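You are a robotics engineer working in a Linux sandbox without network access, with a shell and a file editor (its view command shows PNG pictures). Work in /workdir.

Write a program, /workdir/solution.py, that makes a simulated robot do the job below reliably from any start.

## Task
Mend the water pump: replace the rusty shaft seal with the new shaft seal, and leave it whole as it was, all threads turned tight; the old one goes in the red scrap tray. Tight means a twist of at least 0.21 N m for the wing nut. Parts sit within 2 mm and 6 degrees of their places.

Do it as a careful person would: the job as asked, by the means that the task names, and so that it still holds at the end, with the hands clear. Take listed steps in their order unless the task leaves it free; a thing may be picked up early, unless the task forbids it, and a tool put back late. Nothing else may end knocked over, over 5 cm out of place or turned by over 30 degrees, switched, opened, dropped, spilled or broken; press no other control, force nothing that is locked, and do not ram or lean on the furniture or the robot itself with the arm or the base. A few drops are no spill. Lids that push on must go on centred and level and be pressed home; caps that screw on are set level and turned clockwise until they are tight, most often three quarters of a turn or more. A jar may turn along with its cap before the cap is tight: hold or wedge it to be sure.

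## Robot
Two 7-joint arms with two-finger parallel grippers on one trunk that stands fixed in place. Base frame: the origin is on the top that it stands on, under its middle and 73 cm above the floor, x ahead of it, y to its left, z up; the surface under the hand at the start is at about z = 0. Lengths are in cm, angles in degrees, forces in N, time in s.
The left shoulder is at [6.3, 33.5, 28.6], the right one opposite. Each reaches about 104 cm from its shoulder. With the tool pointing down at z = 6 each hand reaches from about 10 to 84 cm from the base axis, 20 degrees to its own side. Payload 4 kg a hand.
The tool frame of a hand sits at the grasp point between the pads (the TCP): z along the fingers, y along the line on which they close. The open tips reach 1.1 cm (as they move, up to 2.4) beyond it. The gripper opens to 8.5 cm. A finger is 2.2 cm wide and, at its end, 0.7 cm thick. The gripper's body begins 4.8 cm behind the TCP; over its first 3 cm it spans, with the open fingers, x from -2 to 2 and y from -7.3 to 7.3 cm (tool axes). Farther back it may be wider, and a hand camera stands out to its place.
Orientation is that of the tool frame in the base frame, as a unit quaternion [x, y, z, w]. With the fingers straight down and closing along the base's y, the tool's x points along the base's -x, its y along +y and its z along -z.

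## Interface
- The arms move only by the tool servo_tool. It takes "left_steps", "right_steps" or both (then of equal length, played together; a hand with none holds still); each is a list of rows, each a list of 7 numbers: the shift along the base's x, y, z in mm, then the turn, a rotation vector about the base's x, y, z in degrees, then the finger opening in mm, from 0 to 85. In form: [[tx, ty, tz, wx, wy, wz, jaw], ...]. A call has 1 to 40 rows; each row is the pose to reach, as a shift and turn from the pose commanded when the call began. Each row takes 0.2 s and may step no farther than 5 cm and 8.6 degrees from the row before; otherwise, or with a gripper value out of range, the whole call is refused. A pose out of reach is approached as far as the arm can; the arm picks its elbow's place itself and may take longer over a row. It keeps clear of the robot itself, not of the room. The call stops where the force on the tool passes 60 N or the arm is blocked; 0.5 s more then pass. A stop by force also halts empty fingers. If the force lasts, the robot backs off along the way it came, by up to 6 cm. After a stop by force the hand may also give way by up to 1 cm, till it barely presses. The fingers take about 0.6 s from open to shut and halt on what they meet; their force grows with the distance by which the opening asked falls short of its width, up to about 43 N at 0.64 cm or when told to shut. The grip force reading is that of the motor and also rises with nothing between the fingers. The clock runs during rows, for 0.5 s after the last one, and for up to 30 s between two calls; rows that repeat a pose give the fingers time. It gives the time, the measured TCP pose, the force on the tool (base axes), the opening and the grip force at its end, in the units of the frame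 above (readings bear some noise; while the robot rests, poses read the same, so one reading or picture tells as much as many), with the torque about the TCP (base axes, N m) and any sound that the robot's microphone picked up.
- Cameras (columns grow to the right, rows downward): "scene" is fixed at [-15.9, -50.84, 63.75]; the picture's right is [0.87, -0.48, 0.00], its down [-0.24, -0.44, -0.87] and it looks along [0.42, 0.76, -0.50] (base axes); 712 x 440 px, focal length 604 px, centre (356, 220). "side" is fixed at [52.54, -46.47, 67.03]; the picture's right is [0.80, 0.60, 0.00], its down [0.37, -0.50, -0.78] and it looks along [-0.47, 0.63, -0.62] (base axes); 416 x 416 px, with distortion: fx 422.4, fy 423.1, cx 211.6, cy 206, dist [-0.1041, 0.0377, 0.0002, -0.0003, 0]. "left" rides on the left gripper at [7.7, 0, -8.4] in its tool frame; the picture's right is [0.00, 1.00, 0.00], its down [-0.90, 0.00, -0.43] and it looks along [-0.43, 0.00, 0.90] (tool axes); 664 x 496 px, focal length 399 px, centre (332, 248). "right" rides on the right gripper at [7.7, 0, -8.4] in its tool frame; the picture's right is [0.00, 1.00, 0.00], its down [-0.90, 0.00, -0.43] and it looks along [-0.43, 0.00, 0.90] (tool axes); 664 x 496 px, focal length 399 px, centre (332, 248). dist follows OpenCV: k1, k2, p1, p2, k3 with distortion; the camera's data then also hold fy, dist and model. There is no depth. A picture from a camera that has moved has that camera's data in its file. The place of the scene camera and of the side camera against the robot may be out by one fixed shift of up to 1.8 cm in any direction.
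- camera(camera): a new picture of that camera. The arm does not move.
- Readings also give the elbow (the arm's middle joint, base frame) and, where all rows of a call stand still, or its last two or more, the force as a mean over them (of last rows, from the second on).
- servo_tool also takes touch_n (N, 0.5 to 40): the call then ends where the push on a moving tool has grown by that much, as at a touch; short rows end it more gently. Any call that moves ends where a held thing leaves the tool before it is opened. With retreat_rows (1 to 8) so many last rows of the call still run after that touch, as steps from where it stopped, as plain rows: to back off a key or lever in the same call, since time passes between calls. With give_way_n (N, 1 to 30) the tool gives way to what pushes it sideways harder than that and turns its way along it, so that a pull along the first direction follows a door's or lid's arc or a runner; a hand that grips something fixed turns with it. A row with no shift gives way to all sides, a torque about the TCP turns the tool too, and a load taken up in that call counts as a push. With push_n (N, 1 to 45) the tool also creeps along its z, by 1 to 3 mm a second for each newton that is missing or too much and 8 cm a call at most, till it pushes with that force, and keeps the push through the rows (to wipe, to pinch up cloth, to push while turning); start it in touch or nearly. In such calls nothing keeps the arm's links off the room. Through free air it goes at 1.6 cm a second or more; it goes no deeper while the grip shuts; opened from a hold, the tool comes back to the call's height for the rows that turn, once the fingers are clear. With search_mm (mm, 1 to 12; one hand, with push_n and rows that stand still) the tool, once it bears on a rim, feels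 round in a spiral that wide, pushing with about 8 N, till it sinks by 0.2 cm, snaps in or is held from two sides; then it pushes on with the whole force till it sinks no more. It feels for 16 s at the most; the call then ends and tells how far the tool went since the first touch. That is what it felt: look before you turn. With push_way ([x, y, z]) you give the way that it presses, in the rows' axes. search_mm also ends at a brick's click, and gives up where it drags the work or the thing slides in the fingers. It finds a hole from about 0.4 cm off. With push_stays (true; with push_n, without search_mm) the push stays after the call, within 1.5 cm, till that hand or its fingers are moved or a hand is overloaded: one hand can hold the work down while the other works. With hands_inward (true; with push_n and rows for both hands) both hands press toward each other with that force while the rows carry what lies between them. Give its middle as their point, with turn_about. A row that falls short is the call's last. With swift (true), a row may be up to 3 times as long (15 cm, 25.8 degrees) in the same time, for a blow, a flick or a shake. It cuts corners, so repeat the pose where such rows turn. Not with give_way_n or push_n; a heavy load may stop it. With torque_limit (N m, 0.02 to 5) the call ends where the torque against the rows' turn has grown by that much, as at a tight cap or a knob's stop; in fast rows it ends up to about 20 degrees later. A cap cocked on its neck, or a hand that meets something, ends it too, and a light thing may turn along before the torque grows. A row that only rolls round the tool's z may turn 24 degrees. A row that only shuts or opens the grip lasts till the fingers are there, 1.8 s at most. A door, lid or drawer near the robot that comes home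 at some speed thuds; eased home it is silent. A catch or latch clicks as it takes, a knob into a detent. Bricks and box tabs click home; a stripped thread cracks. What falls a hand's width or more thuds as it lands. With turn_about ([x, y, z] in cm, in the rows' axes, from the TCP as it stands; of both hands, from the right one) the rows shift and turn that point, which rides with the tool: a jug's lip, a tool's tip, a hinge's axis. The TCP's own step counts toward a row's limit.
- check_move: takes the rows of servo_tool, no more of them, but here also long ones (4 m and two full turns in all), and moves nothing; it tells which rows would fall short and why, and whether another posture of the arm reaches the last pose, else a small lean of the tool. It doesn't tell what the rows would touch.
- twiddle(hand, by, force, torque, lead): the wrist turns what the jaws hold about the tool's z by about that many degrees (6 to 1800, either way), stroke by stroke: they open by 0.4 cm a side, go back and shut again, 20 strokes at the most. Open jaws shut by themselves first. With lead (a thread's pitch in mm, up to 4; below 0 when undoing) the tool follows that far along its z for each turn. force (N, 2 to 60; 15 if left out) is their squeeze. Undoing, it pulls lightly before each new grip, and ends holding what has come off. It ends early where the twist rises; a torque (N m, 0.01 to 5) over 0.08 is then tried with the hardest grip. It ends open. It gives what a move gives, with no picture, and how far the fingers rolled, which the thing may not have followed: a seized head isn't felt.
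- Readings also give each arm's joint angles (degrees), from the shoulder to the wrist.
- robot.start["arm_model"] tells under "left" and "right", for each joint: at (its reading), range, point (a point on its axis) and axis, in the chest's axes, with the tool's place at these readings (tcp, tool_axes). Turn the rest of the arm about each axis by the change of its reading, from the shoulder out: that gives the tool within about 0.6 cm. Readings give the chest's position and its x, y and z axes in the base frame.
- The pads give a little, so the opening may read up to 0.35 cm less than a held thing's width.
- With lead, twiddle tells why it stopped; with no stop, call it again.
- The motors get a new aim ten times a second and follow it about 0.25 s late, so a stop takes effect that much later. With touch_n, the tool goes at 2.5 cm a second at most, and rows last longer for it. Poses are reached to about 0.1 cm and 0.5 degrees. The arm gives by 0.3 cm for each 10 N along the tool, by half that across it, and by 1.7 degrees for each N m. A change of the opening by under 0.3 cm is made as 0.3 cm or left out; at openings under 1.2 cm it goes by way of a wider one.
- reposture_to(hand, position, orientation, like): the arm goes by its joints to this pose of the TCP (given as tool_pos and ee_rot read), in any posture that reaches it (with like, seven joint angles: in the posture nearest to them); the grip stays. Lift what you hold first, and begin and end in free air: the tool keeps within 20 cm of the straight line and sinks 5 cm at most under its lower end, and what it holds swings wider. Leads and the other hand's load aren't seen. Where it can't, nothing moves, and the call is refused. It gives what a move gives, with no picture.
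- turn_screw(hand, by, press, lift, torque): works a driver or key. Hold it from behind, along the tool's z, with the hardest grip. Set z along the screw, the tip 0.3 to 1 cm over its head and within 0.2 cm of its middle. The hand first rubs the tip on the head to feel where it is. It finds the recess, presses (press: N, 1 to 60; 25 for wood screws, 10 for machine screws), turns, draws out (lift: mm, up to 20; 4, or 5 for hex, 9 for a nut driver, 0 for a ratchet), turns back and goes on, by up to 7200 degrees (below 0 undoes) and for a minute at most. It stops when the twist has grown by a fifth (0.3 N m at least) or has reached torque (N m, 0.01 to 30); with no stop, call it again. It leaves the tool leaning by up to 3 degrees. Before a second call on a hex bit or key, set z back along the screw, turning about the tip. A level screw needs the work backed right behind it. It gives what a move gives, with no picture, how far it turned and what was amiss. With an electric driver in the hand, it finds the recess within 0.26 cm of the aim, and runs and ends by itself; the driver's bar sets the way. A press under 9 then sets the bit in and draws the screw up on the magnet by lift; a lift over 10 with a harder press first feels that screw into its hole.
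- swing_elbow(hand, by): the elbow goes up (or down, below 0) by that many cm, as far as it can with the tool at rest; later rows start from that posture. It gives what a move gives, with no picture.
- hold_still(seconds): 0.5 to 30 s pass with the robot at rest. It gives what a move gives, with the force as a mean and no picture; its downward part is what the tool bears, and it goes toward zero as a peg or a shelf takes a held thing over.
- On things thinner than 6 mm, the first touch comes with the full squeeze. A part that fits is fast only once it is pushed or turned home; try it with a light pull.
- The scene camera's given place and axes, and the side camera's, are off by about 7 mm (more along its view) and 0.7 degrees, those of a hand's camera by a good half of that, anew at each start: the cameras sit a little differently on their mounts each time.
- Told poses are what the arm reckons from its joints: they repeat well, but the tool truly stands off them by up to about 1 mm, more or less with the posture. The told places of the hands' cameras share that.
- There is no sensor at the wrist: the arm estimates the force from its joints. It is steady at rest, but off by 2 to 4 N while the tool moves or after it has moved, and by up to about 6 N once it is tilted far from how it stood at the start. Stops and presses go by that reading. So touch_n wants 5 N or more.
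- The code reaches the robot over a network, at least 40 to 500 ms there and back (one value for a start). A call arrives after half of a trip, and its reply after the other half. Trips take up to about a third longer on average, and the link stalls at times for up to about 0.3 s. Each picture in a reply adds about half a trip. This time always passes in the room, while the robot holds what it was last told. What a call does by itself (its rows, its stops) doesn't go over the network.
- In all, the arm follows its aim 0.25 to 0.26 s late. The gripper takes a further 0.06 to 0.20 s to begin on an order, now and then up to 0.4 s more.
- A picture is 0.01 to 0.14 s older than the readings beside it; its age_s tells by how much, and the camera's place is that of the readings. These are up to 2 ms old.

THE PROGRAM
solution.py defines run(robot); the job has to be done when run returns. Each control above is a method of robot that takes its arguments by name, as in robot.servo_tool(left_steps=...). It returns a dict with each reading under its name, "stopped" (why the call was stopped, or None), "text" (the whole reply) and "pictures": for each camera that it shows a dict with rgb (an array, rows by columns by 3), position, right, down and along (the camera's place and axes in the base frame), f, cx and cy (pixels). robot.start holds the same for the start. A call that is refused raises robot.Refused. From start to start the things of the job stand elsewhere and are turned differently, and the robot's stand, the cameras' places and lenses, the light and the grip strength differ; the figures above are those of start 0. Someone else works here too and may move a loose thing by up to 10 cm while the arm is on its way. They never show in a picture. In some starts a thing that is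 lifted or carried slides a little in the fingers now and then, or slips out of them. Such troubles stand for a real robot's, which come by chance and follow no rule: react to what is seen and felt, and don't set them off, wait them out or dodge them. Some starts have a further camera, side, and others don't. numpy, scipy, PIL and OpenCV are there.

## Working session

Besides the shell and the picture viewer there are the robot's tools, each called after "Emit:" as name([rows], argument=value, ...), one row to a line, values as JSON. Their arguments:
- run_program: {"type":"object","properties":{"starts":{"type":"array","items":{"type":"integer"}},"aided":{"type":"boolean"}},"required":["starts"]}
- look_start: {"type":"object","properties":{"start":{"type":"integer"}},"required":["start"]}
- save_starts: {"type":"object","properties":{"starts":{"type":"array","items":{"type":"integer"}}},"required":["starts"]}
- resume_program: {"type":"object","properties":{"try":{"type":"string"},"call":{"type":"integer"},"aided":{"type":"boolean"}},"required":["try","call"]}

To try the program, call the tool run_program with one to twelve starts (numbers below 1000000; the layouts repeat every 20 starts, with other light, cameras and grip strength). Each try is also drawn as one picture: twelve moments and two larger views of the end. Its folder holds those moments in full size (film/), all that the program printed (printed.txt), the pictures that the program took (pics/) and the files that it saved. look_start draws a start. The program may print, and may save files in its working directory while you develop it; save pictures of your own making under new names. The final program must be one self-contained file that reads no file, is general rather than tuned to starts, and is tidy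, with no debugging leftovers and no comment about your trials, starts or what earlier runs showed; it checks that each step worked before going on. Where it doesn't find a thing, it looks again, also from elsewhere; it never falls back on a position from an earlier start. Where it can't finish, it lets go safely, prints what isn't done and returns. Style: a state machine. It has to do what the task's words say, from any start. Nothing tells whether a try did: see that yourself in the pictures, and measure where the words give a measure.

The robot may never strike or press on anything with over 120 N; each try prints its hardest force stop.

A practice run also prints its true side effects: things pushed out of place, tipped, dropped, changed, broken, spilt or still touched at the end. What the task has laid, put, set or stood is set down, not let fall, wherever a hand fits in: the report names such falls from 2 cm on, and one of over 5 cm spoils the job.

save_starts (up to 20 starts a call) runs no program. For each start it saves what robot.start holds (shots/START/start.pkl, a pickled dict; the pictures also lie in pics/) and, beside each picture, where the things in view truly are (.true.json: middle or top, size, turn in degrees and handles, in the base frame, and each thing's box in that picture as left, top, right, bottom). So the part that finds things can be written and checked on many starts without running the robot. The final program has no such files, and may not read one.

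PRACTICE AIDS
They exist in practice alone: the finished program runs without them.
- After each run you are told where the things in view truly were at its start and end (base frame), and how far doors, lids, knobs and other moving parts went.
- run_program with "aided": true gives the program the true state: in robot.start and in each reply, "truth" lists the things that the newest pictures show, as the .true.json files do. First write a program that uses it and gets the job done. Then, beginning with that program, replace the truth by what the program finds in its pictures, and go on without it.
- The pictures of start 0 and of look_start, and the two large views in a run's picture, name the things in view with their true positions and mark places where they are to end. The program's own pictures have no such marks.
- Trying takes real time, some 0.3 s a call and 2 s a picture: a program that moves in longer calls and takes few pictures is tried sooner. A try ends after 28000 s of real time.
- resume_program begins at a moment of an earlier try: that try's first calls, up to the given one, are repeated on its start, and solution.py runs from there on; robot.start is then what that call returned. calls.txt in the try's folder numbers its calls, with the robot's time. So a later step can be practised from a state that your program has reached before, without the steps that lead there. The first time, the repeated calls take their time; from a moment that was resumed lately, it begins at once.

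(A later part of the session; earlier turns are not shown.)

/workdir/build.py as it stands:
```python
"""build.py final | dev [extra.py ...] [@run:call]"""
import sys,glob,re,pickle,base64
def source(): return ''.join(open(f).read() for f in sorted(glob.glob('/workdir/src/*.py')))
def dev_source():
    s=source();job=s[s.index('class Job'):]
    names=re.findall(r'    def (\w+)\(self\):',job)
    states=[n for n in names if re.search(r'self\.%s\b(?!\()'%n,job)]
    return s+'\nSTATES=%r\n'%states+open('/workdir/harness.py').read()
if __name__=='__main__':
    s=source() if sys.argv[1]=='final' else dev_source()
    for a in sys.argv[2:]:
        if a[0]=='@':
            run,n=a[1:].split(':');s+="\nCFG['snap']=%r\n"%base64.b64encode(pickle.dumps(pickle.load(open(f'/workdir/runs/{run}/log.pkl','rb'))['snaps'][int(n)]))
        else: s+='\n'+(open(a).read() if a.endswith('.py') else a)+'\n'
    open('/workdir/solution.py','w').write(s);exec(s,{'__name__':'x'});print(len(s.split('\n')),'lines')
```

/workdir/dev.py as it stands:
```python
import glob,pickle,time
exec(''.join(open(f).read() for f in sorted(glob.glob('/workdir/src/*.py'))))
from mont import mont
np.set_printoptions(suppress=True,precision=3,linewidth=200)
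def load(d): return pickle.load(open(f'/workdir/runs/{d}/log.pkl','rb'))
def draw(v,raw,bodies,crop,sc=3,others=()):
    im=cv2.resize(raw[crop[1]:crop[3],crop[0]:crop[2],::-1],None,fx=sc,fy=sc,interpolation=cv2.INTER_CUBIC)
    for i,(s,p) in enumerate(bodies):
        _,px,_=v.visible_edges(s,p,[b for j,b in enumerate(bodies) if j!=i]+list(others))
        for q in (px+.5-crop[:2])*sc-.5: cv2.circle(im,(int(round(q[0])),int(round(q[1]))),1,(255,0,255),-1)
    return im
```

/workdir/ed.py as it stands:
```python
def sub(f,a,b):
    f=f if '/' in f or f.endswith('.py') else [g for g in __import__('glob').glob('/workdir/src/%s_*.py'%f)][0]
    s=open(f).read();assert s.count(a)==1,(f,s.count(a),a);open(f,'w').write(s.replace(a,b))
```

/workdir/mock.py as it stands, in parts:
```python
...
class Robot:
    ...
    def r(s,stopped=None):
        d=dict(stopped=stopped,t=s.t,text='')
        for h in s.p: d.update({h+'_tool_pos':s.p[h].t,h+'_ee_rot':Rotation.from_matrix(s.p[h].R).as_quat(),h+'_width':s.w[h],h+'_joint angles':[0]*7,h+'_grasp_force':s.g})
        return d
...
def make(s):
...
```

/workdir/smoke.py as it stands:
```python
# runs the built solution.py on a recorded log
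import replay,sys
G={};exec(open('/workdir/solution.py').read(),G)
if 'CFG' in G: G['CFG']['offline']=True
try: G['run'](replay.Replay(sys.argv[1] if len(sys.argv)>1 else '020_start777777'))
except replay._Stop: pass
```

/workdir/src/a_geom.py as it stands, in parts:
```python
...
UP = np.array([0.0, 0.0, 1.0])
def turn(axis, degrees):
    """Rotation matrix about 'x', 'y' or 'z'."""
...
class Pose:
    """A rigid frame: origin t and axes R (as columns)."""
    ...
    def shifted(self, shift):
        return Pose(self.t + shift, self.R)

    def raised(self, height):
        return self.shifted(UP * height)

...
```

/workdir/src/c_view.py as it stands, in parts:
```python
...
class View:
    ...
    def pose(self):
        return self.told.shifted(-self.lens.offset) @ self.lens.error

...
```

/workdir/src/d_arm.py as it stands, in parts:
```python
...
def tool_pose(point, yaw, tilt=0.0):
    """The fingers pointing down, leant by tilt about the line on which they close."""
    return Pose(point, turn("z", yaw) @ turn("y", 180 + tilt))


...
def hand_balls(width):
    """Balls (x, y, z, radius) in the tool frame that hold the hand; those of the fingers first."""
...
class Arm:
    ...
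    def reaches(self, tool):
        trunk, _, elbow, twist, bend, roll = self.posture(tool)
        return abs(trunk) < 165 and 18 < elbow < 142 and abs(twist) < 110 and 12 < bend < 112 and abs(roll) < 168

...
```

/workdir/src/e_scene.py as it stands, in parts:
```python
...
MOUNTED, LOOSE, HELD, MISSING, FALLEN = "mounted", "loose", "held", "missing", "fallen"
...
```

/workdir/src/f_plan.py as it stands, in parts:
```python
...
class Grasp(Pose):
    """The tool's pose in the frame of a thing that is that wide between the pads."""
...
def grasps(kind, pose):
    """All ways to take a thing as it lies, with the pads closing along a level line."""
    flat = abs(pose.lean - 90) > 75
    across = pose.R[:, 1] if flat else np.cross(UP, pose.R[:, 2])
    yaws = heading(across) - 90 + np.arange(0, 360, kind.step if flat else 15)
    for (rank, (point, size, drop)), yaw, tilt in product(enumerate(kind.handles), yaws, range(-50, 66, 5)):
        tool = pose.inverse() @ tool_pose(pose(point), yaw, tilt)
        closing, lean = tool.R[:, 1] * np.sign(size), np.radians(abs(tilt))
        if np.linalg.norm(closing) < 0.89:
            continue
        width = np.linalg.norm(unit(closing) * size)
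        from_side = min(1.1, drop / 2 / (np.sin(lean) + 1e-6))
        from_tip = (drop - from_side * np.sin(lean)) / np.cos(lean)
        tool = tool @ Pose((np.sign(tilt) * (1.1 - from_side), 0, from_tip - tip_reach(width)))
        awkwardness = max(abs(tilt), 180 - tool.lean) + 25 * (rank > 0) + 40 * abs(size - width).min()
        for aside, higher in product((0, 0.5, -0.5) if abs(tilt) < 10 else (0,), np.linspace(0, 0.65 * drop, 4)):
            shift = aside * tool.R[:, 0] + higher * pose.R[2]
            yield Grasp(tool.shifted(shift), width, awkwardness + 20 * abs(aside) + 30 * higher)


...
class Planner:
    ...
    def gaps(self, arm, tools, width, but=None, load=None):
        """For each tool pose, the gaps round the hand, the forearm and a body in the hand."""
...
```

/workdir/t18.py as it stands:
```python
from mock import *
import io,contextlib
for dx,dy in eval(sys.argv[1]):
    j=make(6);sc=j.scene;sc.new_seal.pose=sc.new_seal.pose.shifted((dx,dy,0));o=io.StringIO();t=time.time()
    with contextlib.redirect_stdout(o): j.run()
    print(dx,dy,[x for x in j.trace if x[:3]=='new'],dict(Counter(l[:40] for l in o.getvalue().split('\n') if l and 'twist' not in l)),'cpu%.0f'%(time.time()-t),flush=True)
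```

```bash
cd /workdir && cat > t19.py <<'E'
from mock import *
j=make(6);sc=j.scene;th=sc.new_seal;P=j.planner;arm=j.arms[0]
for t in (*sc.nuts,sc.cover,sc.impeller,sc.old_seal): t.state=MISSING
B=hand_balls(3.9);print(len(B))
for yaw in range(-180,180,10):
    R=[]
    for tilt,side,dx,dy in product((-5,-2.5,0,2.5,5),(-6,-3,0,3,6),(-.5,0,.5),(-.5,0,.5)):
        tool=tool_pose(th.pose.t+UP*.8,yaw,tilt)@Pose((dx,dy,0),turn('x',side))@Pose((0,0,-2.1))
        if arm.reaches(tool):
            G=P.gaps(arm,[tool,tool.raised(2.5),tool.raised(5)],3.9).min(0);R.append((round(G.min(),1),tilt,side,dx,dy,int(G.argmin())))
    if R and max(R)[0]>-.3: print(yaw,'plain',max(r for r in R if r[2]==0 and r[4]==0 and r[1]%5==0),'fine',max(r for r in R if r[2]==0 and r[4]==0),'dy',max(r for r in R if r[2]==0 and r[1]%5==0),'all',max(R))
E
python3 t19.py | sed 's/np.float64//g'
```

```text
59
-170 plain ((-0.5), 0, 0, -0.5, 0, 25) fine ((-0.3), 2.5, 0, -0.5, 0, 41) dy ((-0.2), 0, 0, -0.5, 0.5, 25) all ((-0.1), 0, 3, -0.5, 0.5, 40)
-160 plain ((-0.1), 0, 0, -0.5, 0, 9) fine ((-0.1), 2.5, 0, 0, 0, 7) dy ((-0.1), 0, 0, 0, 0.5, 25) all ((0.1), 0, 3, -0.5, 0.5, 1)
-150 plain ((-0.5), 0, 0, -0.5, 0, 53) fine ((-0.4), -2.5, 0, 0.5, 0, 32) dy ((-0.2), 0, 0, -0.5, 0.5, 53) all ((0.1), 2.5, 3, 0.5, 0.5, 7)
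-140 plain ((-0.5), -5, 0, 0, 0, 33) fine ((-0.4), -2.5, 0, 0.5, 0, 53) dy ((-0.3), 0, 0, -0.5, -0.5, 53) all ((0.1), 2.5, 6, 0.5, 0.5, 11)
-130 plain ((-0.1), 0, 0, 0.5, 0, 53) fine ((-0.1), 2.5, 0, 0, 0, 41) dy ((-0.1), 0, 0, 0.5, 0, 53) all ((-0.1), 2.5, 0, 0, 0, 41)
-120 plain ((-0.2), 0, 0, -0.5, 0, 52) fine ((-0.0), 2.5, 0, 0, 0, 50) dy ((0.0), 0, 0, -0.5, 0.5, 5) all ((0.1), 2.5, 3, -0.5, 0, 40)
-110 plain ((-0.2), 0, 0, -0.5, 0, 52) fine ((-0.0), 2.5, 0, 0, 0, 1) dy ((-0.0), 0, 0, -0.5, -0.5, 5) all ((0.2), 2.5, 6, -0.5, -0.5, 8)
-100 plain ((0.3), 0, 0, -0.5, 0, 32) fine ((0.3), 0, 0, -0.5, 0, 32) dy ((0.3), 0, 0, -0.5, 0, 32) all ((0.3), 2.5, 3, -0.5, 0, 32)Traceback (most recent call last):
  File "/workdir/t19.py", line 11, in <module>
    if R and max(R)[0]>-.3: print(yaw,'plain',max(r for r in R if r[2]==0 and r[4]==0 and r[1]%5==0),'fine',max(r for r in R if r[2]==0 and r[4]==0),'dy',max(r for r in R if r[2]==0 and r[1]%5==0),'all',max(R))
                                              ~~~^^^^^^^^^^^^^^^^^^^^^^^^^^^^^^^^^^^^^^^^^^^^^^^^^^^
ValueError: max() iterable argument is empty
```

```bash
cd /workdir && python3 - <<'E'
from ed import sub
sub('f','''        for aside, higher in product((0, 0.5, -0.5) if abs(tilt) < 10 else (0,), np.linspace(0, 0.65 * drop, 4)):
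            shift = aside * tool.R[:, 0] + higher * pose.R[2]
            yield Grasp(tool.shifted(shift), width, awkwardness + 20 * abs(aside) + 30 * higher)
''','''        for aside, higher in product((0, 0.5, -0.5) if abs(tilt) < 10 else (0,), (0, 0.25, 0.6, 0.95)):
            shift = aside * tool.R[:, 0] + higher * drop * pose.R[2]
            yield Grasp(tool.shifted(shift), width, awkwardness + 20 * abs(aside) + 19 * higher)
''')
E
timeout 550 python3 t18.py '[(.25,0),(0,.25),(.25,.25),(-.25,.25),(0,0),(.5,.2)]' > /tmp/a1 & timeout 550 python3 t18.py '[(-.25,0),(0,-.25),(1,0),(.25,-.25),(2,0),(-1,0)]' > /tmp/a2; wait; cat /tmp/a1 /tmp/a2
```

```text
0.25 0 ['new>b(l 40,10 y-118 t0)', 'new>p(l 19,-17 y-117 t0)'] {'The pump is mended.': 1} cpu13
0 0.25 ['new>b(l 40,10 y-118 t0)', 'new>p(l 19,-17 y-117 t0)'] {'The pump is mended.': 1} cpu14
0.25 0.25 ['new>b(l 40,10 y-118 t0)', 'new>p(l 19,-17 y-117 t0)'] {'The pump is mended.': 1} cpu13
-0.25 0.25 ['new>p(l 19,-17 y-98 t0)'] {'The pump is mended.': 1} cpu8
0 0 ['new>b(l 40,10 y-118 t0)', 'new>p(l 19,-17 y-118 t0)'] {'The pump is mended.': 1} cpu17
0.5 0.2 [] {'approach: there is no free way': 8, 'Giving up: could not bring the new seal ': 1, 'Not done: the new seal is not on the pum': 1} cpu230
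-0.25 0 ['new>p(l 19,-17 y-98 t0)'] {'The pump is mended.': 1} cpu8
0 -0.25 ['new>p(l 19,-17 y-98 t0)'] {'The pump is mended.': 1} cpu8
1 0 ['new>b(r 30,6 y-140 t41)', 'new>p(l 19,-17 y50 t0)'] {'The pump is mended.': 1} cpu20
0.25 -0.25 ['new>b(l 40,10 y-78 t0)', 'new>p(l 19,-17 y-115 t0)'] {'The pump is mended.': 1} cpu14
2 0 ['new>p(l 19,-17 y-98 t5)'] {'The pump is mended.': 1} cpu8
-1 0 ['new>b(l 40,10 y-65 t0)', 'new>p(l 19,-17 y-90 t0)'] {'The pump is mended.': 1} cpu16
```

```bash
cd /workdir && python3 build.py dev && python3 smoke.py | tail -3; cat odd.py
```

```text
1927 lines
[recover] #5 t25 cpu6 left None None (27.00 16.50 47.00 y0.0 l165.0) w8.51
[survey] #5 t25 cpu6 left None None (27.00 16.50 47.00 y0.0 l165.0) w8.51
replay ends at 5 reposture_to
import sys,re,glob,os
num=lambda s:[float(x) for x in re.findall(r'-?\d+\.?\d*',s)]
for d in sorted(sum((glob.glob(f'/workdir/runs/{a}') for a in sys.argv[1:]),[]),key=lambda d:num(d)):
    T=[l for l in open(d+'/printed.txt').read().split('\n') if l];st='';o=[];tw=[];seen={}
    for l in T:
        l=l.replace('; the commanded pose is now the measured one','').replace(' wing nut',' nut').replace('servo_tool ','').replace('the left tool went since the first touch','went').strip();show=True
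        if l[0]=='[':
            st=l.split()[0]+l.split()[1];show=l.startswith(('[search','[let_go'))
            l=l.split('(')[0]
        elif 'took a twist' in l: tw+=num(l);show=False
        elif ' hold ' in l:
            a=num(l.split('slid')[1]);show='False' in l or max(map(abs,a[:3]))>.16 or max(map(abs,a[3:5]))>1.5 or a[6]<.6 or len(a)>11 and (a[11]>2 or max(map(abs,a[7:10]))>.17)
            l=re.sub(r'\(.*?\) ','',l)
        elif ' inspect ' in l: a=num(l.split(')')[1]);show=a[0]<.55 or max(map(abs,a[1:4]),default=0)>.19
        elif l.startswith('feel'): show=num(l)[0]>1.0 and not (1.35<num(l)[0]<1.65 and num(l)[1]<14)
        elif l.startswith('drive'): show=abs(num(l)[1])>2 and 'undo' not in st or num(l)[2]>19
        elif l.startswith(('calibrated','The pump is m')) or 'survey' in st and 'missing -> loose' in l or 'undo' in st and 'held thing' in l: show=False
        if show: o.append('   '+st+' '+re.sub(' +',' ',l)[:150])
    print(os.path.basename(d),tw,T[-1][:60]);[print(x) for x in o[:int(os.environ.get("N",14))]]
```

Emit:
run_program(starts=[66,86,60,61,63,64,65,67,69,70,71,79])

```text
start 66: the program ran to its end; ended at 1046 s after 456 calls; force stops 0; side effects: none; picture: runs/025_start66/film.png
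truly, at the start (base frame, cm): new shaft seal middle [14.9, -25.6, 0.8], turned 119.0 degrees; brass impeller middle [19.0, -17.0, 13.2], turned -90.0 degrees; pump cover middle [17.8, -17.0, 13.4], turned -90.0 degrees; wing nut middle [19.0, -11.4, 15.0], turned -90.0 degrees; wing nut middle [19.0, -22.6, 15.0], turned -90.0 degrees; red scrap tray top [16.7, 3.0, 0.4], turned 17.0 degrees; leaflet middle [42.1, -19.8, 13.3], turned -72.0 degrees
truly, at the end (base frame, cm): new shaft seal middle [19.0, -17.0, 11.5], turned 126.0 degrees; brass impeller middle [19.0, -17.0, 13.2], turned -87.0 degrees; pump cover middle [17.8, -17.0, 13.4], turned -90.0 degrees; wing nut middle [19.0, -11.4, 15.0], turned 69.0 degrees; wing nut middle [19.0, -22.6, 15.0], turned -122.0 degrees; rusty shaft seal middle [16.8, 2.6, 1.2], turned -89.0 degrees; red scrap tray top [16.7, 3.0, 0.4], turned 17.0 degrees; leaflet middle [42.1, -19.8, 13.3], turned -72.0 degrees; red scrap tray middle [16.7, 3.0, 1.5], turned 17.0 degrees
 left 0 g12.5 0.42 [0.4, -1.6, 1.4]
   drive -4 left 0 g15.6 0.4 [1.6, -1.0, 2.1]
   pic51 inspect second wing nut (19.04 -11.44 14.06 y-21.5 l0.0) s0.63 
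The second wing nut took a twist of 0.32 N m.
[choose] #454 t1038 cpu64 left second wing nut pump (19.05 -11.41 21.64 y41.5 l180.0) w4.52
[withdraw] #454 t1038 cpu64 left second wing nut pump (19.05 -11.41 21.64 y41.5 l180.0) w4.52
[report] #456 t1046 cpu64 left second wing nut pump (19.05 -11.41 30.00 y41.5 l180.0) w4.52
The pump is mended.

start 86: the program ran to its end; ended at 1086 s after 493 calls; force stops 0; side effects: none; picture: runs/025_start86/film.png
truly, at the start (base frame, cm): new shaft seal middle [14.9, -25.6, 0.8], turned 119.0 degrees; pump cover middle [17.8, -17.0, 13.4], turned -90.0 degrees; wing nut middle [19.0, -11.4, 15.0], turned -90.0 degrees; wing nut middle [19.0, -22.6, 15.0], turned -90.0 degrees; red scrap tray top [16.7, 3.0, 0.4], turned 17.0 degrees; leaflet middle [42.1, -19.8, 13.3], turned -72.0 degrees
truly, at the end (base frame, cm): brass impeller middle [19.0, -17.0, 13.2], turned -88.0 degrees; pump cover middle [17.8, -17.0, 13.4], turned -90.0 degrees; wing nut middle [19.0, -11.4, 15.0], turned -118.0 degrees; wing nut middle [19.0, -22.6, 15.0], turned 62.0 degrees; rusty shaft seal middle [16.7, 2.9, 1.2], turned -89.0 degrees; red scrap tray top [16.8, 3.0, 0.4], turned 17.0 degrees; leaflet middle [42.1, -19.8, 13.3], turned -72.0 degrees; red scrap tray middle [16.8, 3.0, 1.5], turned 17.0 degrees
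left 0 g14.4 0.56 [0.7, 0.2, 1.0]
   drive -4 left 0 g15.3 0.61 [-0.8, 0.5, -0.5]
   pic54 inspect second wing nut (19.07 -11.41 14.05 y152.2 l0.0) s0.67 
The second wing nut took a twist of 0.45 N m.
[choose] #491 t1078 cpu72 left second wing nut pump (19.07 -11.44 21.68 y31.6 l180.0) w4.56
[withdraw] #491 t1078 cpu72 left second wing nut pump (19.07 -11.44 21.68 y31.6 l180.0) w4.56
[report] #493 t1086 cpu72 left second wing nut pump (19.07 -11.44 30.00 y31.6 l180.0) w4.56
The pump is mended.

start 60: the program ran to its end; ended at 988 s after 450 calls; force stops 0; side effects: none; picture: runs/025_start60/film.png
truly, at the start (base frame, cm): new shaft seal middle [28.1, 5.7, 0.8], turned -69.0 degrees; brass impeller middle [24.0, -7.0, 13.2], turned -90.0 degrees; pump cover middle [22.8, -7.0, 13.4], turned -90.0 degrees; wing nut middle [24.0, -1.4, 15.0], turned -90.0 degrees; wing nut middle [24.0, -12.6, 15.0], turned -90.0 degrees; red scrap tray top [23.8, 16.3, 0.4], turned 98.0 degrees; leaflet middle [42.8, 6.4, 13.3], turned -91.0 degrees; red scrap tray middle [23.8, 16.3, 1.5], turned 98.0 degrees
truly, at the end (base frame, cm): new shaft seal middle [24.0, -7.0, 11.5], turned -61.0 degrees; brass impeller middle [24.0, -7.0, 13.2], turned -88.0 degrees; pump cover middle [22.8, -7.0, 13.4], turned -90.0 degrees; wing nut middle [24.0, -1.4, 15.0], turned -103.0 degrees; wing nut middle [24.0, -12.6, 15.0], turned 71.0 degrees; rusty shaft seal middle [23.7, 16.2, 1.2], turned -60.0 degrees; red scrap tray top [23.8, 16.3, 0.4], turned 98.0 degrees; leaflet middle [42.8, 6.4, 13.3], turned -91.0 degrees; red scrap tray middle [23.8, 16.3, 1.5], turned 98.0 degrees
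e -4 left 0 g13.4 0.35 [1.0, -1.6, -0.4]
   drive -4 left 0 g14.6 0.58 [-0.2, -0.3, 1.2]
   pic51 inspect second wing nut (24.02 -1.30 14.01 y167.1 l0.0) s0.69 
The second wing nut took a twist of 0.39 N m.
[choose] #448 t980 cpu63 left second wing nut pump (23.93 -1.36 21.62 y48.8 l180.0) w4.48
[withdraw] #448 t980 cpu63 left second wing nut pump (23.93 -1.36 21.62 y48.8 l180.0) w4.48
[report] #450 t988 cpu63 left second wing nut pump (23.93 -1.36 30.00 y48.8 l180.0) w4.48
The pump is mended.

start 61: the program ran to its end; ended at 1035 s after 467 calls; force stops 0; side effects: none; picture: runs/025_start61/film.png
truly, at the start (base frame, cm): new shaft seal middle [31.9, 9.5, 0.8], turned 110.0 degrees; brass impeller middle [24.0, -7.0, 13.2], turned -90.0 degrees; pump cover middle [22.8, -7.0, 13.4], turned -90.0 degrees; wing nut middle [24.0, -1.4, 15.0], turned -90.0 degrees; wing nut middle [24.0, -12.6, 15.0], turned -90.0 degrees; red scrap tray top [14.5, 11.7, 0.4], turned -68.0 degrees; leaflet middle [51.2, -13.9, 13.3], turned -84.0 degrees
truly, at the end (base frame, cm): new shaft seal middle [24.0, -7.0, 11.5], turned 95.0 degrees; brass impeller middle [24.0, -7.0, 13.2], turned -88.0 degrees; pump cover middle [22.8, -7.0, 13.4], turned -90.0 degrees; wing nut middle [24.0, -1.4, 15.0], turned -106.0 degrees; wing nut middle [24.0, -12.6, 15.0], turned 70.0 degrees; rusty shaft seal middle [14.5, 11.6, 1.2], turned -90.0 degrees; red scrap tray top [14.5, 11.7, 0.4], turned -68.0 degrees; red scrap tray middle [14.5, 11.7, 1.5], turned -68.0 degrees; leaflet middle [51.2, -13.9, 13.3], turned -84.0 degrees
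-4 left 0 g13.7 0.39 [0.9, -2.2, -2.0]
   drive -4 left 0 g15.1 0.56 [-0.8, 1.3, 1.1]
   pic52 inspect second wing nut (24.04 -1.33 14.02 y163.9 l0.0) s0.55 
The second wing nut took a twist of 0.41 N m.
[choose] #465 t1027 cpu66 left second wing nut pump (24.04 -1.36 21.66 y44.8 l180.0) w4.48
[withdraw] #465 t1027 cpu66 left second wing nut pump (24.04 -1.36 21.66 y44.8 l180.0) w4.48
[report] #467 t1035 cpu66 left second wing nut pump (24.04 -1.36 30.00 y44.8 l180.0) w4.48
The pump is mended.

start 63: the program ran to its end; ended at 1017 s after 463 calls; force stops 0; side effects: none; picture: runs/025_start63/film.png
truly, at the start (base frame, cm): new shaft seal middle [23.5, -17.7, 0.8], turned 120.0 degrees; brass impeller middle [29.0, -2.0, 13.2], turned -90.0 degrees; pump cover middle [27.8, -2.0, 13.4], turned -90.0 degrees; wing nut middle [29.0, 3.6, 15.0], turned -90.0 degrees; wing nut middle [29.0, -7.6, 15.0], turned -90.0 degrees; red scrap tray top [23.9, 20.6, 0.4], turned -81.0 degrees; leaflet middle [56.3, -1.5, 13.3], turned -78.0 degrees; red scrap tray middle [23.9, 20.6, 1.5], turned -81.0 degrees
truly, at the end (base frame, cm): new shaft seal middle [29.0, -2.0, 11.5], turned 121.0 degrees; brass impeller middle [29.0, -2.0, 13.2], turned -88.0 degrees; pump cover middle [27.8, -2.0, 13.4], turned -90.0 degrees; wing nut middle [29.0, 3.6, 15.0], turned -91.0 degrees; wing nut middle [29.0, -7.6, 15.0], turned -99.0 degrees; rusty shaft seal middle [24.3, 18.0, 1.2], turned -70.0 degrees; red scrap tray top [23.9, 20.6, 0.4], turned -81.0 degrees; red scrap tray middle [23.9, 20.6, 1.5], turned -81.0 degrees; leaflet middle [56.3, -1.5, 13.3], turned -78.0 degrees
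ive -4 left 0 g13.2 0.57 [-0.7, 1.0, -0.7]
   drive -4 left 0 g14.7 0.68 [-1.4, 0.7, -0.3]
   pic51 inspect second wing nut (29.06 3.58 14.09 y-1.3 l0.0) s0.61 
The second wing nut took a twist of 0.43 N m.
[choose] #461 t1009 cpu62 left second wing nut pump (29.00 3.54 21.71 y61.1 l180.0) w4.53
[withdraw] #461 t1009 cpu62 left second wing nut pump (29.00 3.54 21.71 y61.1 l180.0) w4.53
[report] #463 t1017 cpu62 left second wing nut pump (29.00 3.54 30.00 y61.1 l180.0) w4.53
The pump is mended.

start 64: the program ran to its end; ended at 1242 s after 479 calls; force stops 0; side effects: none; picture: runs/025_start64/film.png
truly, at the start (base frame, cm): new shaft seal middle [30.5, 4.0, 0.8], turned 51.0 degrees; brass impeller middle [24.0, -7.0, 13.2], turned -90.0 degrees; pump cover middle [22.8, -7.0, 13.4], turned -90.0 degrees; wing nut middle [24.0, -1.4, 15.0], turned -90.0 degrees; wing nut middle [24.0, -12.6, 15.0], turned -90.0 degrees; red scrap tray top [15.0, 10.2, 0.4], turned -150.0 degrees; leaflet middle [49.4, -10.0, 13.3], turned -83.0 degrees
truly, at the end (base frame, cm): new shaft seal middle [24.0, -7.0, 11.5], turned 34.0 degrees; brass impeller middle [24.0, -7.0, 13.2], turned -88.0 degrees; pump cover middle [22.8, -7.0, 13.4], turned -90.0 degrees; wing nut middle [24.0, -1.4, 15.0], turned 78.0 degrees; wing nut middle [24.0, -12.6, 15.0], turned 72.0 degrees; rusty shaft seal middle [15.1, 10.2, 1.2], turned 170.0 degrees; red scrap tray top [15.0, 10.2, 0.4], turned -150.0 degrees; red scrap tray middle [15.0, 10.2, 1.5], turned -150.0 degrees; leaflet middle [49.4, -10.0, 13.3], turned -83.0 degrees
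4 left 0 g14.1 0.45 [-0.9, 0.3, -0.4]
   drive -4 left 0 g19.6 0.45 [-0.4, 1.3, -0.1]
   pic53 inspect second wing nut (24.01 -1.40 14.08 y-12.4 l0.0) s0.62 
The second wing nut took a twist of 0.35 N m.
[choose] #477 t1233 cpu63 left second wing nut pump (24.00 -1.35 21.69 y50.7 l180.0) w4.48
[withdraw] #477 t1233 cpu63 left second wing nut pump (24.00 -1.35 21.69 y50.7 l180.0) w4.48
[report] #479 t1242 cpu63 left second wing nut pump (24.00 -1.35 30.00 y50.7 l180.0) w4.48
The pump is mended.

start 65: the program ran to its end; ended at 1120 s after 465 calls; force stops 0; side effects: none; picture: runs/025_start65/film.png
truly, at the start (base frame, cm): new shaft seal middle [29.1, -1.1, 0.8], turned 105.0 degrees; pump cover middle [22.8, -12.0, 13.4], turned -90.0 degrees; wing nut middle [24.0, -6.4, 15.0], turned -90.0 degrees; wing nut middle [24.0, -17.6, 15.0], turned -90.0 degrees; red scrap tray top [18.0, 16.9, 0.4], turned -92.0 degrees; leaflet middle [49.3, -1.2, 13.3], turned -81.0 degrees
truly, at the end (base frame, cm): new shaft seal middle [24.0, -12.0, 11.5], turned 90.0 degrees; brass impeller middle [24.0, -12.0, 13.2], turned -87.0 degrees; pump cover middle [22.8, -12.0, 13.4], turned -90.0 degrees; wing nut middle [24.0, -6.4, 15.0], turned -110.0 degrees; wing nut middle [24.0, -17.6, 15.0], turned -114.0 degrees; rusty shaft seal middle [18.0, 17.0, 1.2], turned 130.0 degrees; red scrap tray top [18.0, 16.9, 0.4], turned -92.0 degrees; leaflet middle [49.3, -1.2, 13.3], turned -81.0 degrees; red scrap tray middle [18.0, 16.9, 1.5], turned -92.0 degrees
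-4 left 0 g13.9 0.64 [0.1, -1.6, 2.2]
   drive -4 left -0 g15.3 0.69 [0.1, -1.5, 1.4]
   pic51 inspect second wing nut (24.03 -6.35 14.06 y160.4 l0.0) s0.64 
The second wing nut took a twist of 0.34 N m.
[choose] #463 t1111 cpu65 left second wing nut pump (24.01 -6.33 21.74 y39.7 l180.0) w4.49
[withdraw] #463 t1111 cpu65 left second wing nut pump (24.01 -6.33 21.74 y39.7 l180.0) w4.49
[report] #465 t1120 cpu65 left second wing nut pump (24.01 -6.33 30.00 y39.7 l180.0) w4.49
The pump is mended.

start 67: the program ran to its end; ended at 1166 s after 466 calls; force stops 0; side effects: none; picture: runs/025_start67/film.png
truly, at the start (base frame, cm): new shaft seal middle [4.0, -16.1, 0.8], turned 170.0 degrees; pump cover middle [17.8, -17.0, 13.4], turned -90.0 degrees; wing nut middle [19.0, -11.4, 15.0], turned -90.0 degrees; wing nut middle [19.0, -22.6, 15.0], turned -90.0 degrees; red scrap tray top [14.3, 13.0, 0.4], turned -112.0 degrees; leaflet middle [45.6, -19.4, 13.3], turned -78.0 degrees
truly, at the end (base frame, cm): new shaft seal middle [19.0, -17.0, 11.5], turned -132.0 degrees; brass impeller middle [19.0, -17.0, 13.2], turned -88.0 degrees; pump cover middle [17.8, -17.0, 13.4], turned -90.0 degrees; wing nut middle [19.0, -11.4, 15.0], turned 68.0 degrees; wing nut middle [19.0, -22.6, 15.0], turned 61.0 degrees; rusty shaft seal middle [13.3, 10.6, 1.2], turned -90.0 degrees; red scrap tray top [14.3, 13.0, 0.4], turned -112.0 degrees; leaflet middle [45.6, -19.4, 13.3], turned -78.0 degrees; red scrap tray middle [14.3, 13.0, 1.5], turned -112.0 degrees
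left 0 g13.8 0.49 [0.0, 2.2, -0.7]
   drive -4 left 0 g14.7 0.49 [0.1, 0.1, -2.1]
   pic51 inspect second wing nut (19.05 -11.40 14.01 y157.7 l0.0) s0.63 
The second wing nut took a twist of 0.34 N m.
[choose] #464 t1157 cpu61 left second wing nut pump (19.00 -11.42 21.66 y39.6 l180.0) w4.55
[withdraw] #464 t1157 cpu61 left second wing nut pump (19.00 -11.42 21.66 y39.6 l180.0) w4.55
[report] #466 t1166 cpu61 left second wing nut pump (19.00 -11.42 30.00 y39.6 l180.0) w4.55
The pump is mended.

start 69: the program ran to its end; ended at 994 s after 450 calls; force stops 0; side effects: none; picture: runs/025_start69/film.png
truly, at the start (base frame, cm): new shaft seal middle [16.0, 10.6, 0.8], turned -54.0 degrees; brass impeller middle [29.0, -12.0, 13.2], turned -90.0 degrees; pump cover middle [27.8, -12.0, 13.4], turned -90.0 degrees; wing nut middle [29.0, -6.4, 15.0], turned -90.0 degrees; wing nut middle [29.0, -17.6, 15.0], turned -90.0 degrees; red scrap tray top [33.5, 8.7, 0.4], turned -54.0 degrees; leaflet middle [53.6, -13.0, 13.3], turned -89.0 degrees; red scrap tray middle [33.5, 8.7, 1.5], turned -54.0 degrees
truly, at the end (base frame, cm): new shaft seal middle [29.0, -12.0, 11.5], turned -53.0 degrees; brass impeller middle [29.0, -12.0, 13.2], turned -88.0 degrees; pump cover middle [27.8, -12.0, 13.4], turned -90.0 degrees; wing nut middle [29.0, -6.4, 15.0], turned 75.0 degrees; wing nut middle [29.0, -17.6, 15.0], turned 67.0 degrees; rusty shaft seal middle [33.3, 8.6, 1.2], turned -70.0 degrees; red scrap tray top [33.5, 8.7, 0.4], turned -54.0 degrees; leaflet middle [53.6, -13.0, 13.3], turned -89.0 degrees; red scrap tray middle [33.5, 8.7, 1.5], turned -54.0 degrees
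drive -4 left 0 g14.1 0.61 [0.0, 1.5, 2.0]
   drive -4 left 0 g15.1 0.59 [0.7, 1.4, 1.2]
   pic51 inspect second wing nut (28.93 -6.42 14.08 y165.3 l0.0) s0.62 
The second wing nut took a twist of 0.42 N m.
[choose] #448 t986 cpu68 left second wing nut pump (28.93 -6.36 21.66 y45.3 l180.0) w4.56
[withdraw] #448 t986 cpu68 left second wing nut pump (28.93 -6.36 21.66 y45.3 l180.0) w4.56
[report] #450 t994 cpu68 left second wing nut pump (28.93 -6.36 30.00 y45.3 l180.0) w4.56
The pump is mended.

start 70: the program ran to its end; ended at 1097 s after 457 calls; force stops 0; side effects: none; picture: runs/025_start70/film.png
truly, at the start (base frame, cm): new shaft seal middle [33.6, 7.5, 0.8], turned 98.0 degrees; pump cover middle [27.8, -7.0, 13.4], turned -90.0 degrees; wing nut middle [29.0, -1.4, 15.0], turned -90.0 degrees; wing nut middle [29.0, -12.6, 15.0], turned -90.0 degrees; red scrap tray top [14.0, 12.6, 0.4], turned 93.0 degrees; leaflet middle [51.9, 7.0, 13.3], turned -85.0 degrees
truly, at the end (base frame, cm): new shaft seal middle [29.0, -7.0, 11.5], turned 123.0 degrees; brass impeller middle [29.0, -7.0, 13.2], turned -88.0 degrees; pump cover middle [27.8, -7.0, 13.4], turned -90.0 degrees; wing nut middle [29.0, -1.4, 15.0], turned 82.0 degrees; wing nut middle [29.0, -12.6, 15.0], turned -107.0 degrees; rusty shaft seal middle [14.2, 10.0, 1.2], turned 169.0 degrees; red scrap tray top [14.0, 12.6, 0.4], turned 93.0 degrees; leaflet middle [51.9, 7.0, 13.3], turned -85.0 degrees; red scrap tray middle [14.0, 12.6, 1.5], turned 93.0 degrees
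left -0 g14.1 0.67 [-0.8, -0.5, 0.7]
   drive -4 left 0 g15.2 0.69 [-1.8, -1.2, -1.3]
   pic52 inspect second wing nut (29.02 -1.51 14.06 y171.9 l0.0) s0.62 
The second wing nut took a twist of 0.38 N m.
[choose] #455 t1089 cpu61 left second wing nut pump (29.06 -1.47 21.65 y52.8 l180.0) w4.48
[withdraw] #455 t1089 cpu61 left second wing nut pump (29.06 -1.47 21.65 y52.8 l180.0) w4.48
[report] #457 t1097 cpu61 left second wing nut pump (29.06 -1.47 30.00 y52.8 l180.0) w4.48
The pump is mended.

start 71: the program ran to its end; ended at 1178 s after 500 calls; force stops 0; side effects: none; picture: runs/025_start71/film.png
truly, at the start (base frame, cm): new shaft seal middle [27.2, -27.0, 0.8], turned 45.0 degrees; brass impeller middle [29.0, -12.0, 13.2], turned -90.0 degrees; pump cover middle [27.8, -12.0, 13.4], turned -90.0 degrees; wing nut middle [29.0, -6.4, 15.0], turned -90.0 degrees; wing nut middle [29.0, -17.6, 15.0], turned -90.0 degrees; red scrap tray top [16.6, 11.6, 0.4], turned -82.0 degrees; leaflet middle [56.8, -12.8, 13.3], turned -100.0 degrees
truly, at the end (base frame, cm): new shaft seal middle [29.0, -12.0, 11.5], turned 147.0 degrees; brass impeller middle [29.0, -12.0, 13.2], turned -88.0 degrees; pump cover middle [27.8, -12.0, 13.4], turned -90.0 degrees; wing nut middle [29.0, -6.4, 15.0], turned -101.0 degrees; wing nut middle [29.0, -17.6, 15.0], turned 73.0 degrees; rusty shaft seal middle [16.8, 11.6, 1.2], turned 170.0 degrees; red scrap tray top [16.6, 11.6, 0.4], turned -82.0 degrees; leaflet middle [56.8, -12.8, 13.3], turned -100.0 degrees; red scrap tray middle [16.6, 11.6, 1.5], turned -82.0 degrees
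 0 g13.2 0.53 [-2.4, -0.8, -0.3]
   drive -4 left -0 g17.7 0.59 [-1.6, -0.4, -1.3]
   pic63 inspect second wing nut (28.94 -6.42 14.07 y168.8 l0.0) s0.67 
The second wing nut took a twist of 0.43 N m.
[choose] #498 t1170 cpu164 left second wing nut pump (28.91 -6.48 21.62 y51.3 l180.0) w4.53
[withdraw] #498 t1170 cpu164 left second wing nut pump (28.91 -6.48 21.62 y51.3 l180.0) w4.53
[report] #500 t1178 cpu164 left second wing nut pump (28.91 -6.48 30.00 y51.3 l180.0) w4.53
The pump is mended.

start 79: the program ran to its end; ended at 1031 s after 482 calls; force stops 0; side effects: none; picture: runs/025_start79/film.png
truly, at the start (base frame, cm): new shaft seal middle [6.0, -16.3, 0.8], turned 164.0 degrees; brass impeller middle [19.0, -12.0, 13.2], turned -90.0 degrees; pump cover middle [17.8, -12.0, 13.4], turned -90.0 degrees; wing nut middle [19.0, -6.4, 15.0], turned -90.0 degrees; wing nut middle [19.0, -17.6, 15.0], turned -90.0 degrees; red scrap tray top [24.0, 17.9, 0.4], turned -52.0 degrees; leaflet middle [46.1, -5.7, 13.3], turned -96.0 degrees
truly, at the end (base frame, cm): new shaft seal middle [19.0, -12.0, 11.5], turned -153.0 degrees; brass impeller middle [19.0, -12.0, 13.2], turned -88.0 degrees; pump cover middle [17.8, -12.0, 13.4], turned -90.0 degrees; wing nut middle [19.0, -6.4, 15.0], turned 56.0 degrees; wing nut middle [19.0, -17.6, 15.0], turned -116.0 degrees; rusty shaft seal middle [24.1, 17.9, 1.2], turned -170.0 degrees; red scrap tray top [24.0, 17.9, 0.4], turned -52.0 degrees; leaflet middle [46.1, -5.7, 13.3], turned -96.0 degrees; red scrap tray middle [24.0, 17.9, 1.5], turned -52.0 degrees
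 left 0 g14.3 0.54 [-1.2, -0.3, 2.2]
   drive -4 left -0 g17.6 0.47 [-1.7, -0.5, 1.4]
   pic52 inspect second wing nut (19.00 -6.38 14.03 y145.8 l0.0) s0.69 
The second wing nut took a twist of 0.52 N m.
[choose] #480 t1023 cpu59 left second wing nut pump (19.00 -6.36 21.72 y25.4 l180.0) w4.54
[withdraw] #480 t1023 cpu59 left second wing nut pump (19.00 -6.36 21.72 y25.4 l180.0) w4.54
[report] #482 t1031 cpu59 left second wing nut pump (19.00 -6.36 30.00 y25.4 l180.0) w4.54
The pump is mended.
```

```bash
cd /workdir; cp -r src old/src_025; sed -i 's/0[0-9][0-9]_start[0-9]*/025_start60/' smoke.py; N=8 python3 odd.py '025_*' | sed 's/ The pump is mended.//' | cut -c1-150
```

```text
025_start60 [0.4, 0.39]
   [survey]#0 pic5 review scrap tray loose -> loose (23.61 16.03 -0.00 y97.6 l0.0) s0.80
   [survey]#0 pic5 review scrap tray loose -> loose (23.68 16.29 -0.00 y97.7 l0.0) s0.83
   [check_spot]#144 pic17 hold True slid [-0.01 0. 0.34] [-0.09 0.4 -1.46] s0.77
   [mount]#193 feel short 3.63 at z 16.44 [-0.5, 1.2, 0.7]
   [mount]#193 >> #196 went: [-0.04, 0.07, 0.02] | stopped in row 3 (left hand): it sank and bears again, or is held from two sides
025_start61 [0.35, 0.41]
   [mount]#250 feel short 1.40 at z 18.22 [-2.0, -0.1, -0.4]
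   [mount]#250 >> #253 went: [0.01, 0.0, -0.15]
   [mount]#257 feel short 1.31 at z 18.13 [0.1, 0.6, -1.6]
   [mount]#257 >> #260 went: [-0.11, -0.01, -0.95] | stopped in row 3 (left hand): it sank and bears again, or is held from two sides
025_start63 [0.33, 0.43]
   [mount]#360 feel short 1.42 at z 18.24 [-0.3, 2.4, 1.0]
   [mount]#360 >> #363 went: [-0.01, 0.12, -0.95] | stopped in row 3 (left hand): it sank and bears again, or is held from two sides
025_start64 [0.33, 0.35]
   [mount]#369 feel short 1.45 at z 18.27 [-0.6, 1.0, -0.4]
   [mount]#369 >> #372 went: [0.02, 0.03, -0.2]
   [mount]#376 feel short 1.30 at z 18.12 [0.4, 1.7, 0.2]
   [mount]#376 >> #379 went: [0.05, 0.07, -0.94] | stopped in row 3 (left hand): it sank and bears again, or is held from two sides
   [tighten]#428 drive -4 left 0 g19.6 0.45 [-0.4, 1.3, -0.1]
025_start65 [0.36, 0.34]
   [mount]#194 feel short 3.63 at z 16.44 [0.9, -0.1, 1.3]
   [mount]#194 >> #197 went: [-0.04, 0.03, 0.02] | stopped in row 3 (left hand): it sank and bears again, or is held from two sides
025_start66 [0.31, 0.32]
   [check_spot]#177 pic23 review scrap tray loose -> loose (16.72 2.94 -0.01 y17.0 l0.1) s0.80
025_start67 [0.37, 0.34]
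025_start69 [0.35, 0.42]
   [start_thread]#247 pic38 inspect first nut (28.93 -17.60 14.63 y17.7 l0.0) s0.44
025_start70 [0.28, 0.38]
   [approach]#228 pic34 review first nut loose -> loose (32.39 -25.85 -0.00 y100.3 l0.0) s0.74
   [mount]#245 feel short 1.52 at z 18.34 [-0.4, 0.8, -1.1]
   [mount]#245 >> #248 went: [-0.03, 0.08, -0.95] | stopped in row 3 (left hand): it sank and bears again, or is held from two sides
025_start71 [0.39, 0.43]
   [approach]#60 pic9 review scrap tray loose -> loose (16.38 11.18 -0.00 y98.3 l0.0) s0.83
   [check_spot]#142 pic17 hold True slid [-0.08 0.09 -0.1 ] [-8.35 -0.46 5.11] s0.78
   [take]#150 >> #154 stopped in row 12 (left hand): the held thing left the tool
   [take]#150 take: the left hand has lost what it held
   [search]#158 [search] #158 t439 cpu25 left cover bench 
   [scan]#158 pic21 review scrap tray loose -> loose (16.43 11.47 0.00 y98.3 l0.1) s0.77
   [scan]#165 pic23 relocate cover loose (28.97 -12.14 10.48 y0.1 l0.1) s0.81
   [find_hold]#176 pic25 hold Unknown slid 0 0 0 0 0 0 misfit0.08
025_start79 [0.35, 0.52]
   [line_up]#254 pic35 hold True slid [-0.04 0.08 -0.05] [-9.98 -1.09 1.4 ] s0.79
   [mount]#371 feel short 1.48 at z 18.30 [-2.8, -0.7, -0.3]
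   [mount]#371 >> #374 went: [-0.01, 0.02, -0.15]
   [line_up]#377 pic45 hold True slid [-0.18 -0.01 -0. ] [ 0.06 -0.03 -7.42] s0.75
   [mount]#378 feel short 1.34 at z 18.16 [-0.6, -1.7, 2.7]
   [mount]#378 >> #381 went: [-0.22, 0.04, -0.94] | stopped in row 3 (left hand): it sank and bears again, or is held from two sides
025_start86 [0.34, 0.45]
```

```bash
cd /workdir && ls && wc -l src/*.py
```

```text
build.py
calls.py
dev.py
drops.py
ed.py
harness.py
hts.py
joints.py
layouts.json
layouts.py
lens0.pkl
lib1.py
lv.py
mc.py
mk.sh
mock.py
mont.py
odd.py
old
pics
pl.sh
reloc.py
replay.py
runs
shots
smoke.py
solution.py
src
start0
t10.py
t11.py
t12.py
t13.py
t14.py
t15.py
t16.py
t17.py
t18.py
t19.py
t3.py
t4.py
t5.py
t6.py
t7.py
t8.py
t9.py
tq.py
v
x_drop.py
x_probe.py
  205 src/a_geom.py
   99 src/b_shapes.py
  380 src/c_view.py
  198 src/d_arm.py
  207 src/e_scene.py
  203 src/f_plan.py
  546 src/g_job.py
 1838 total
```

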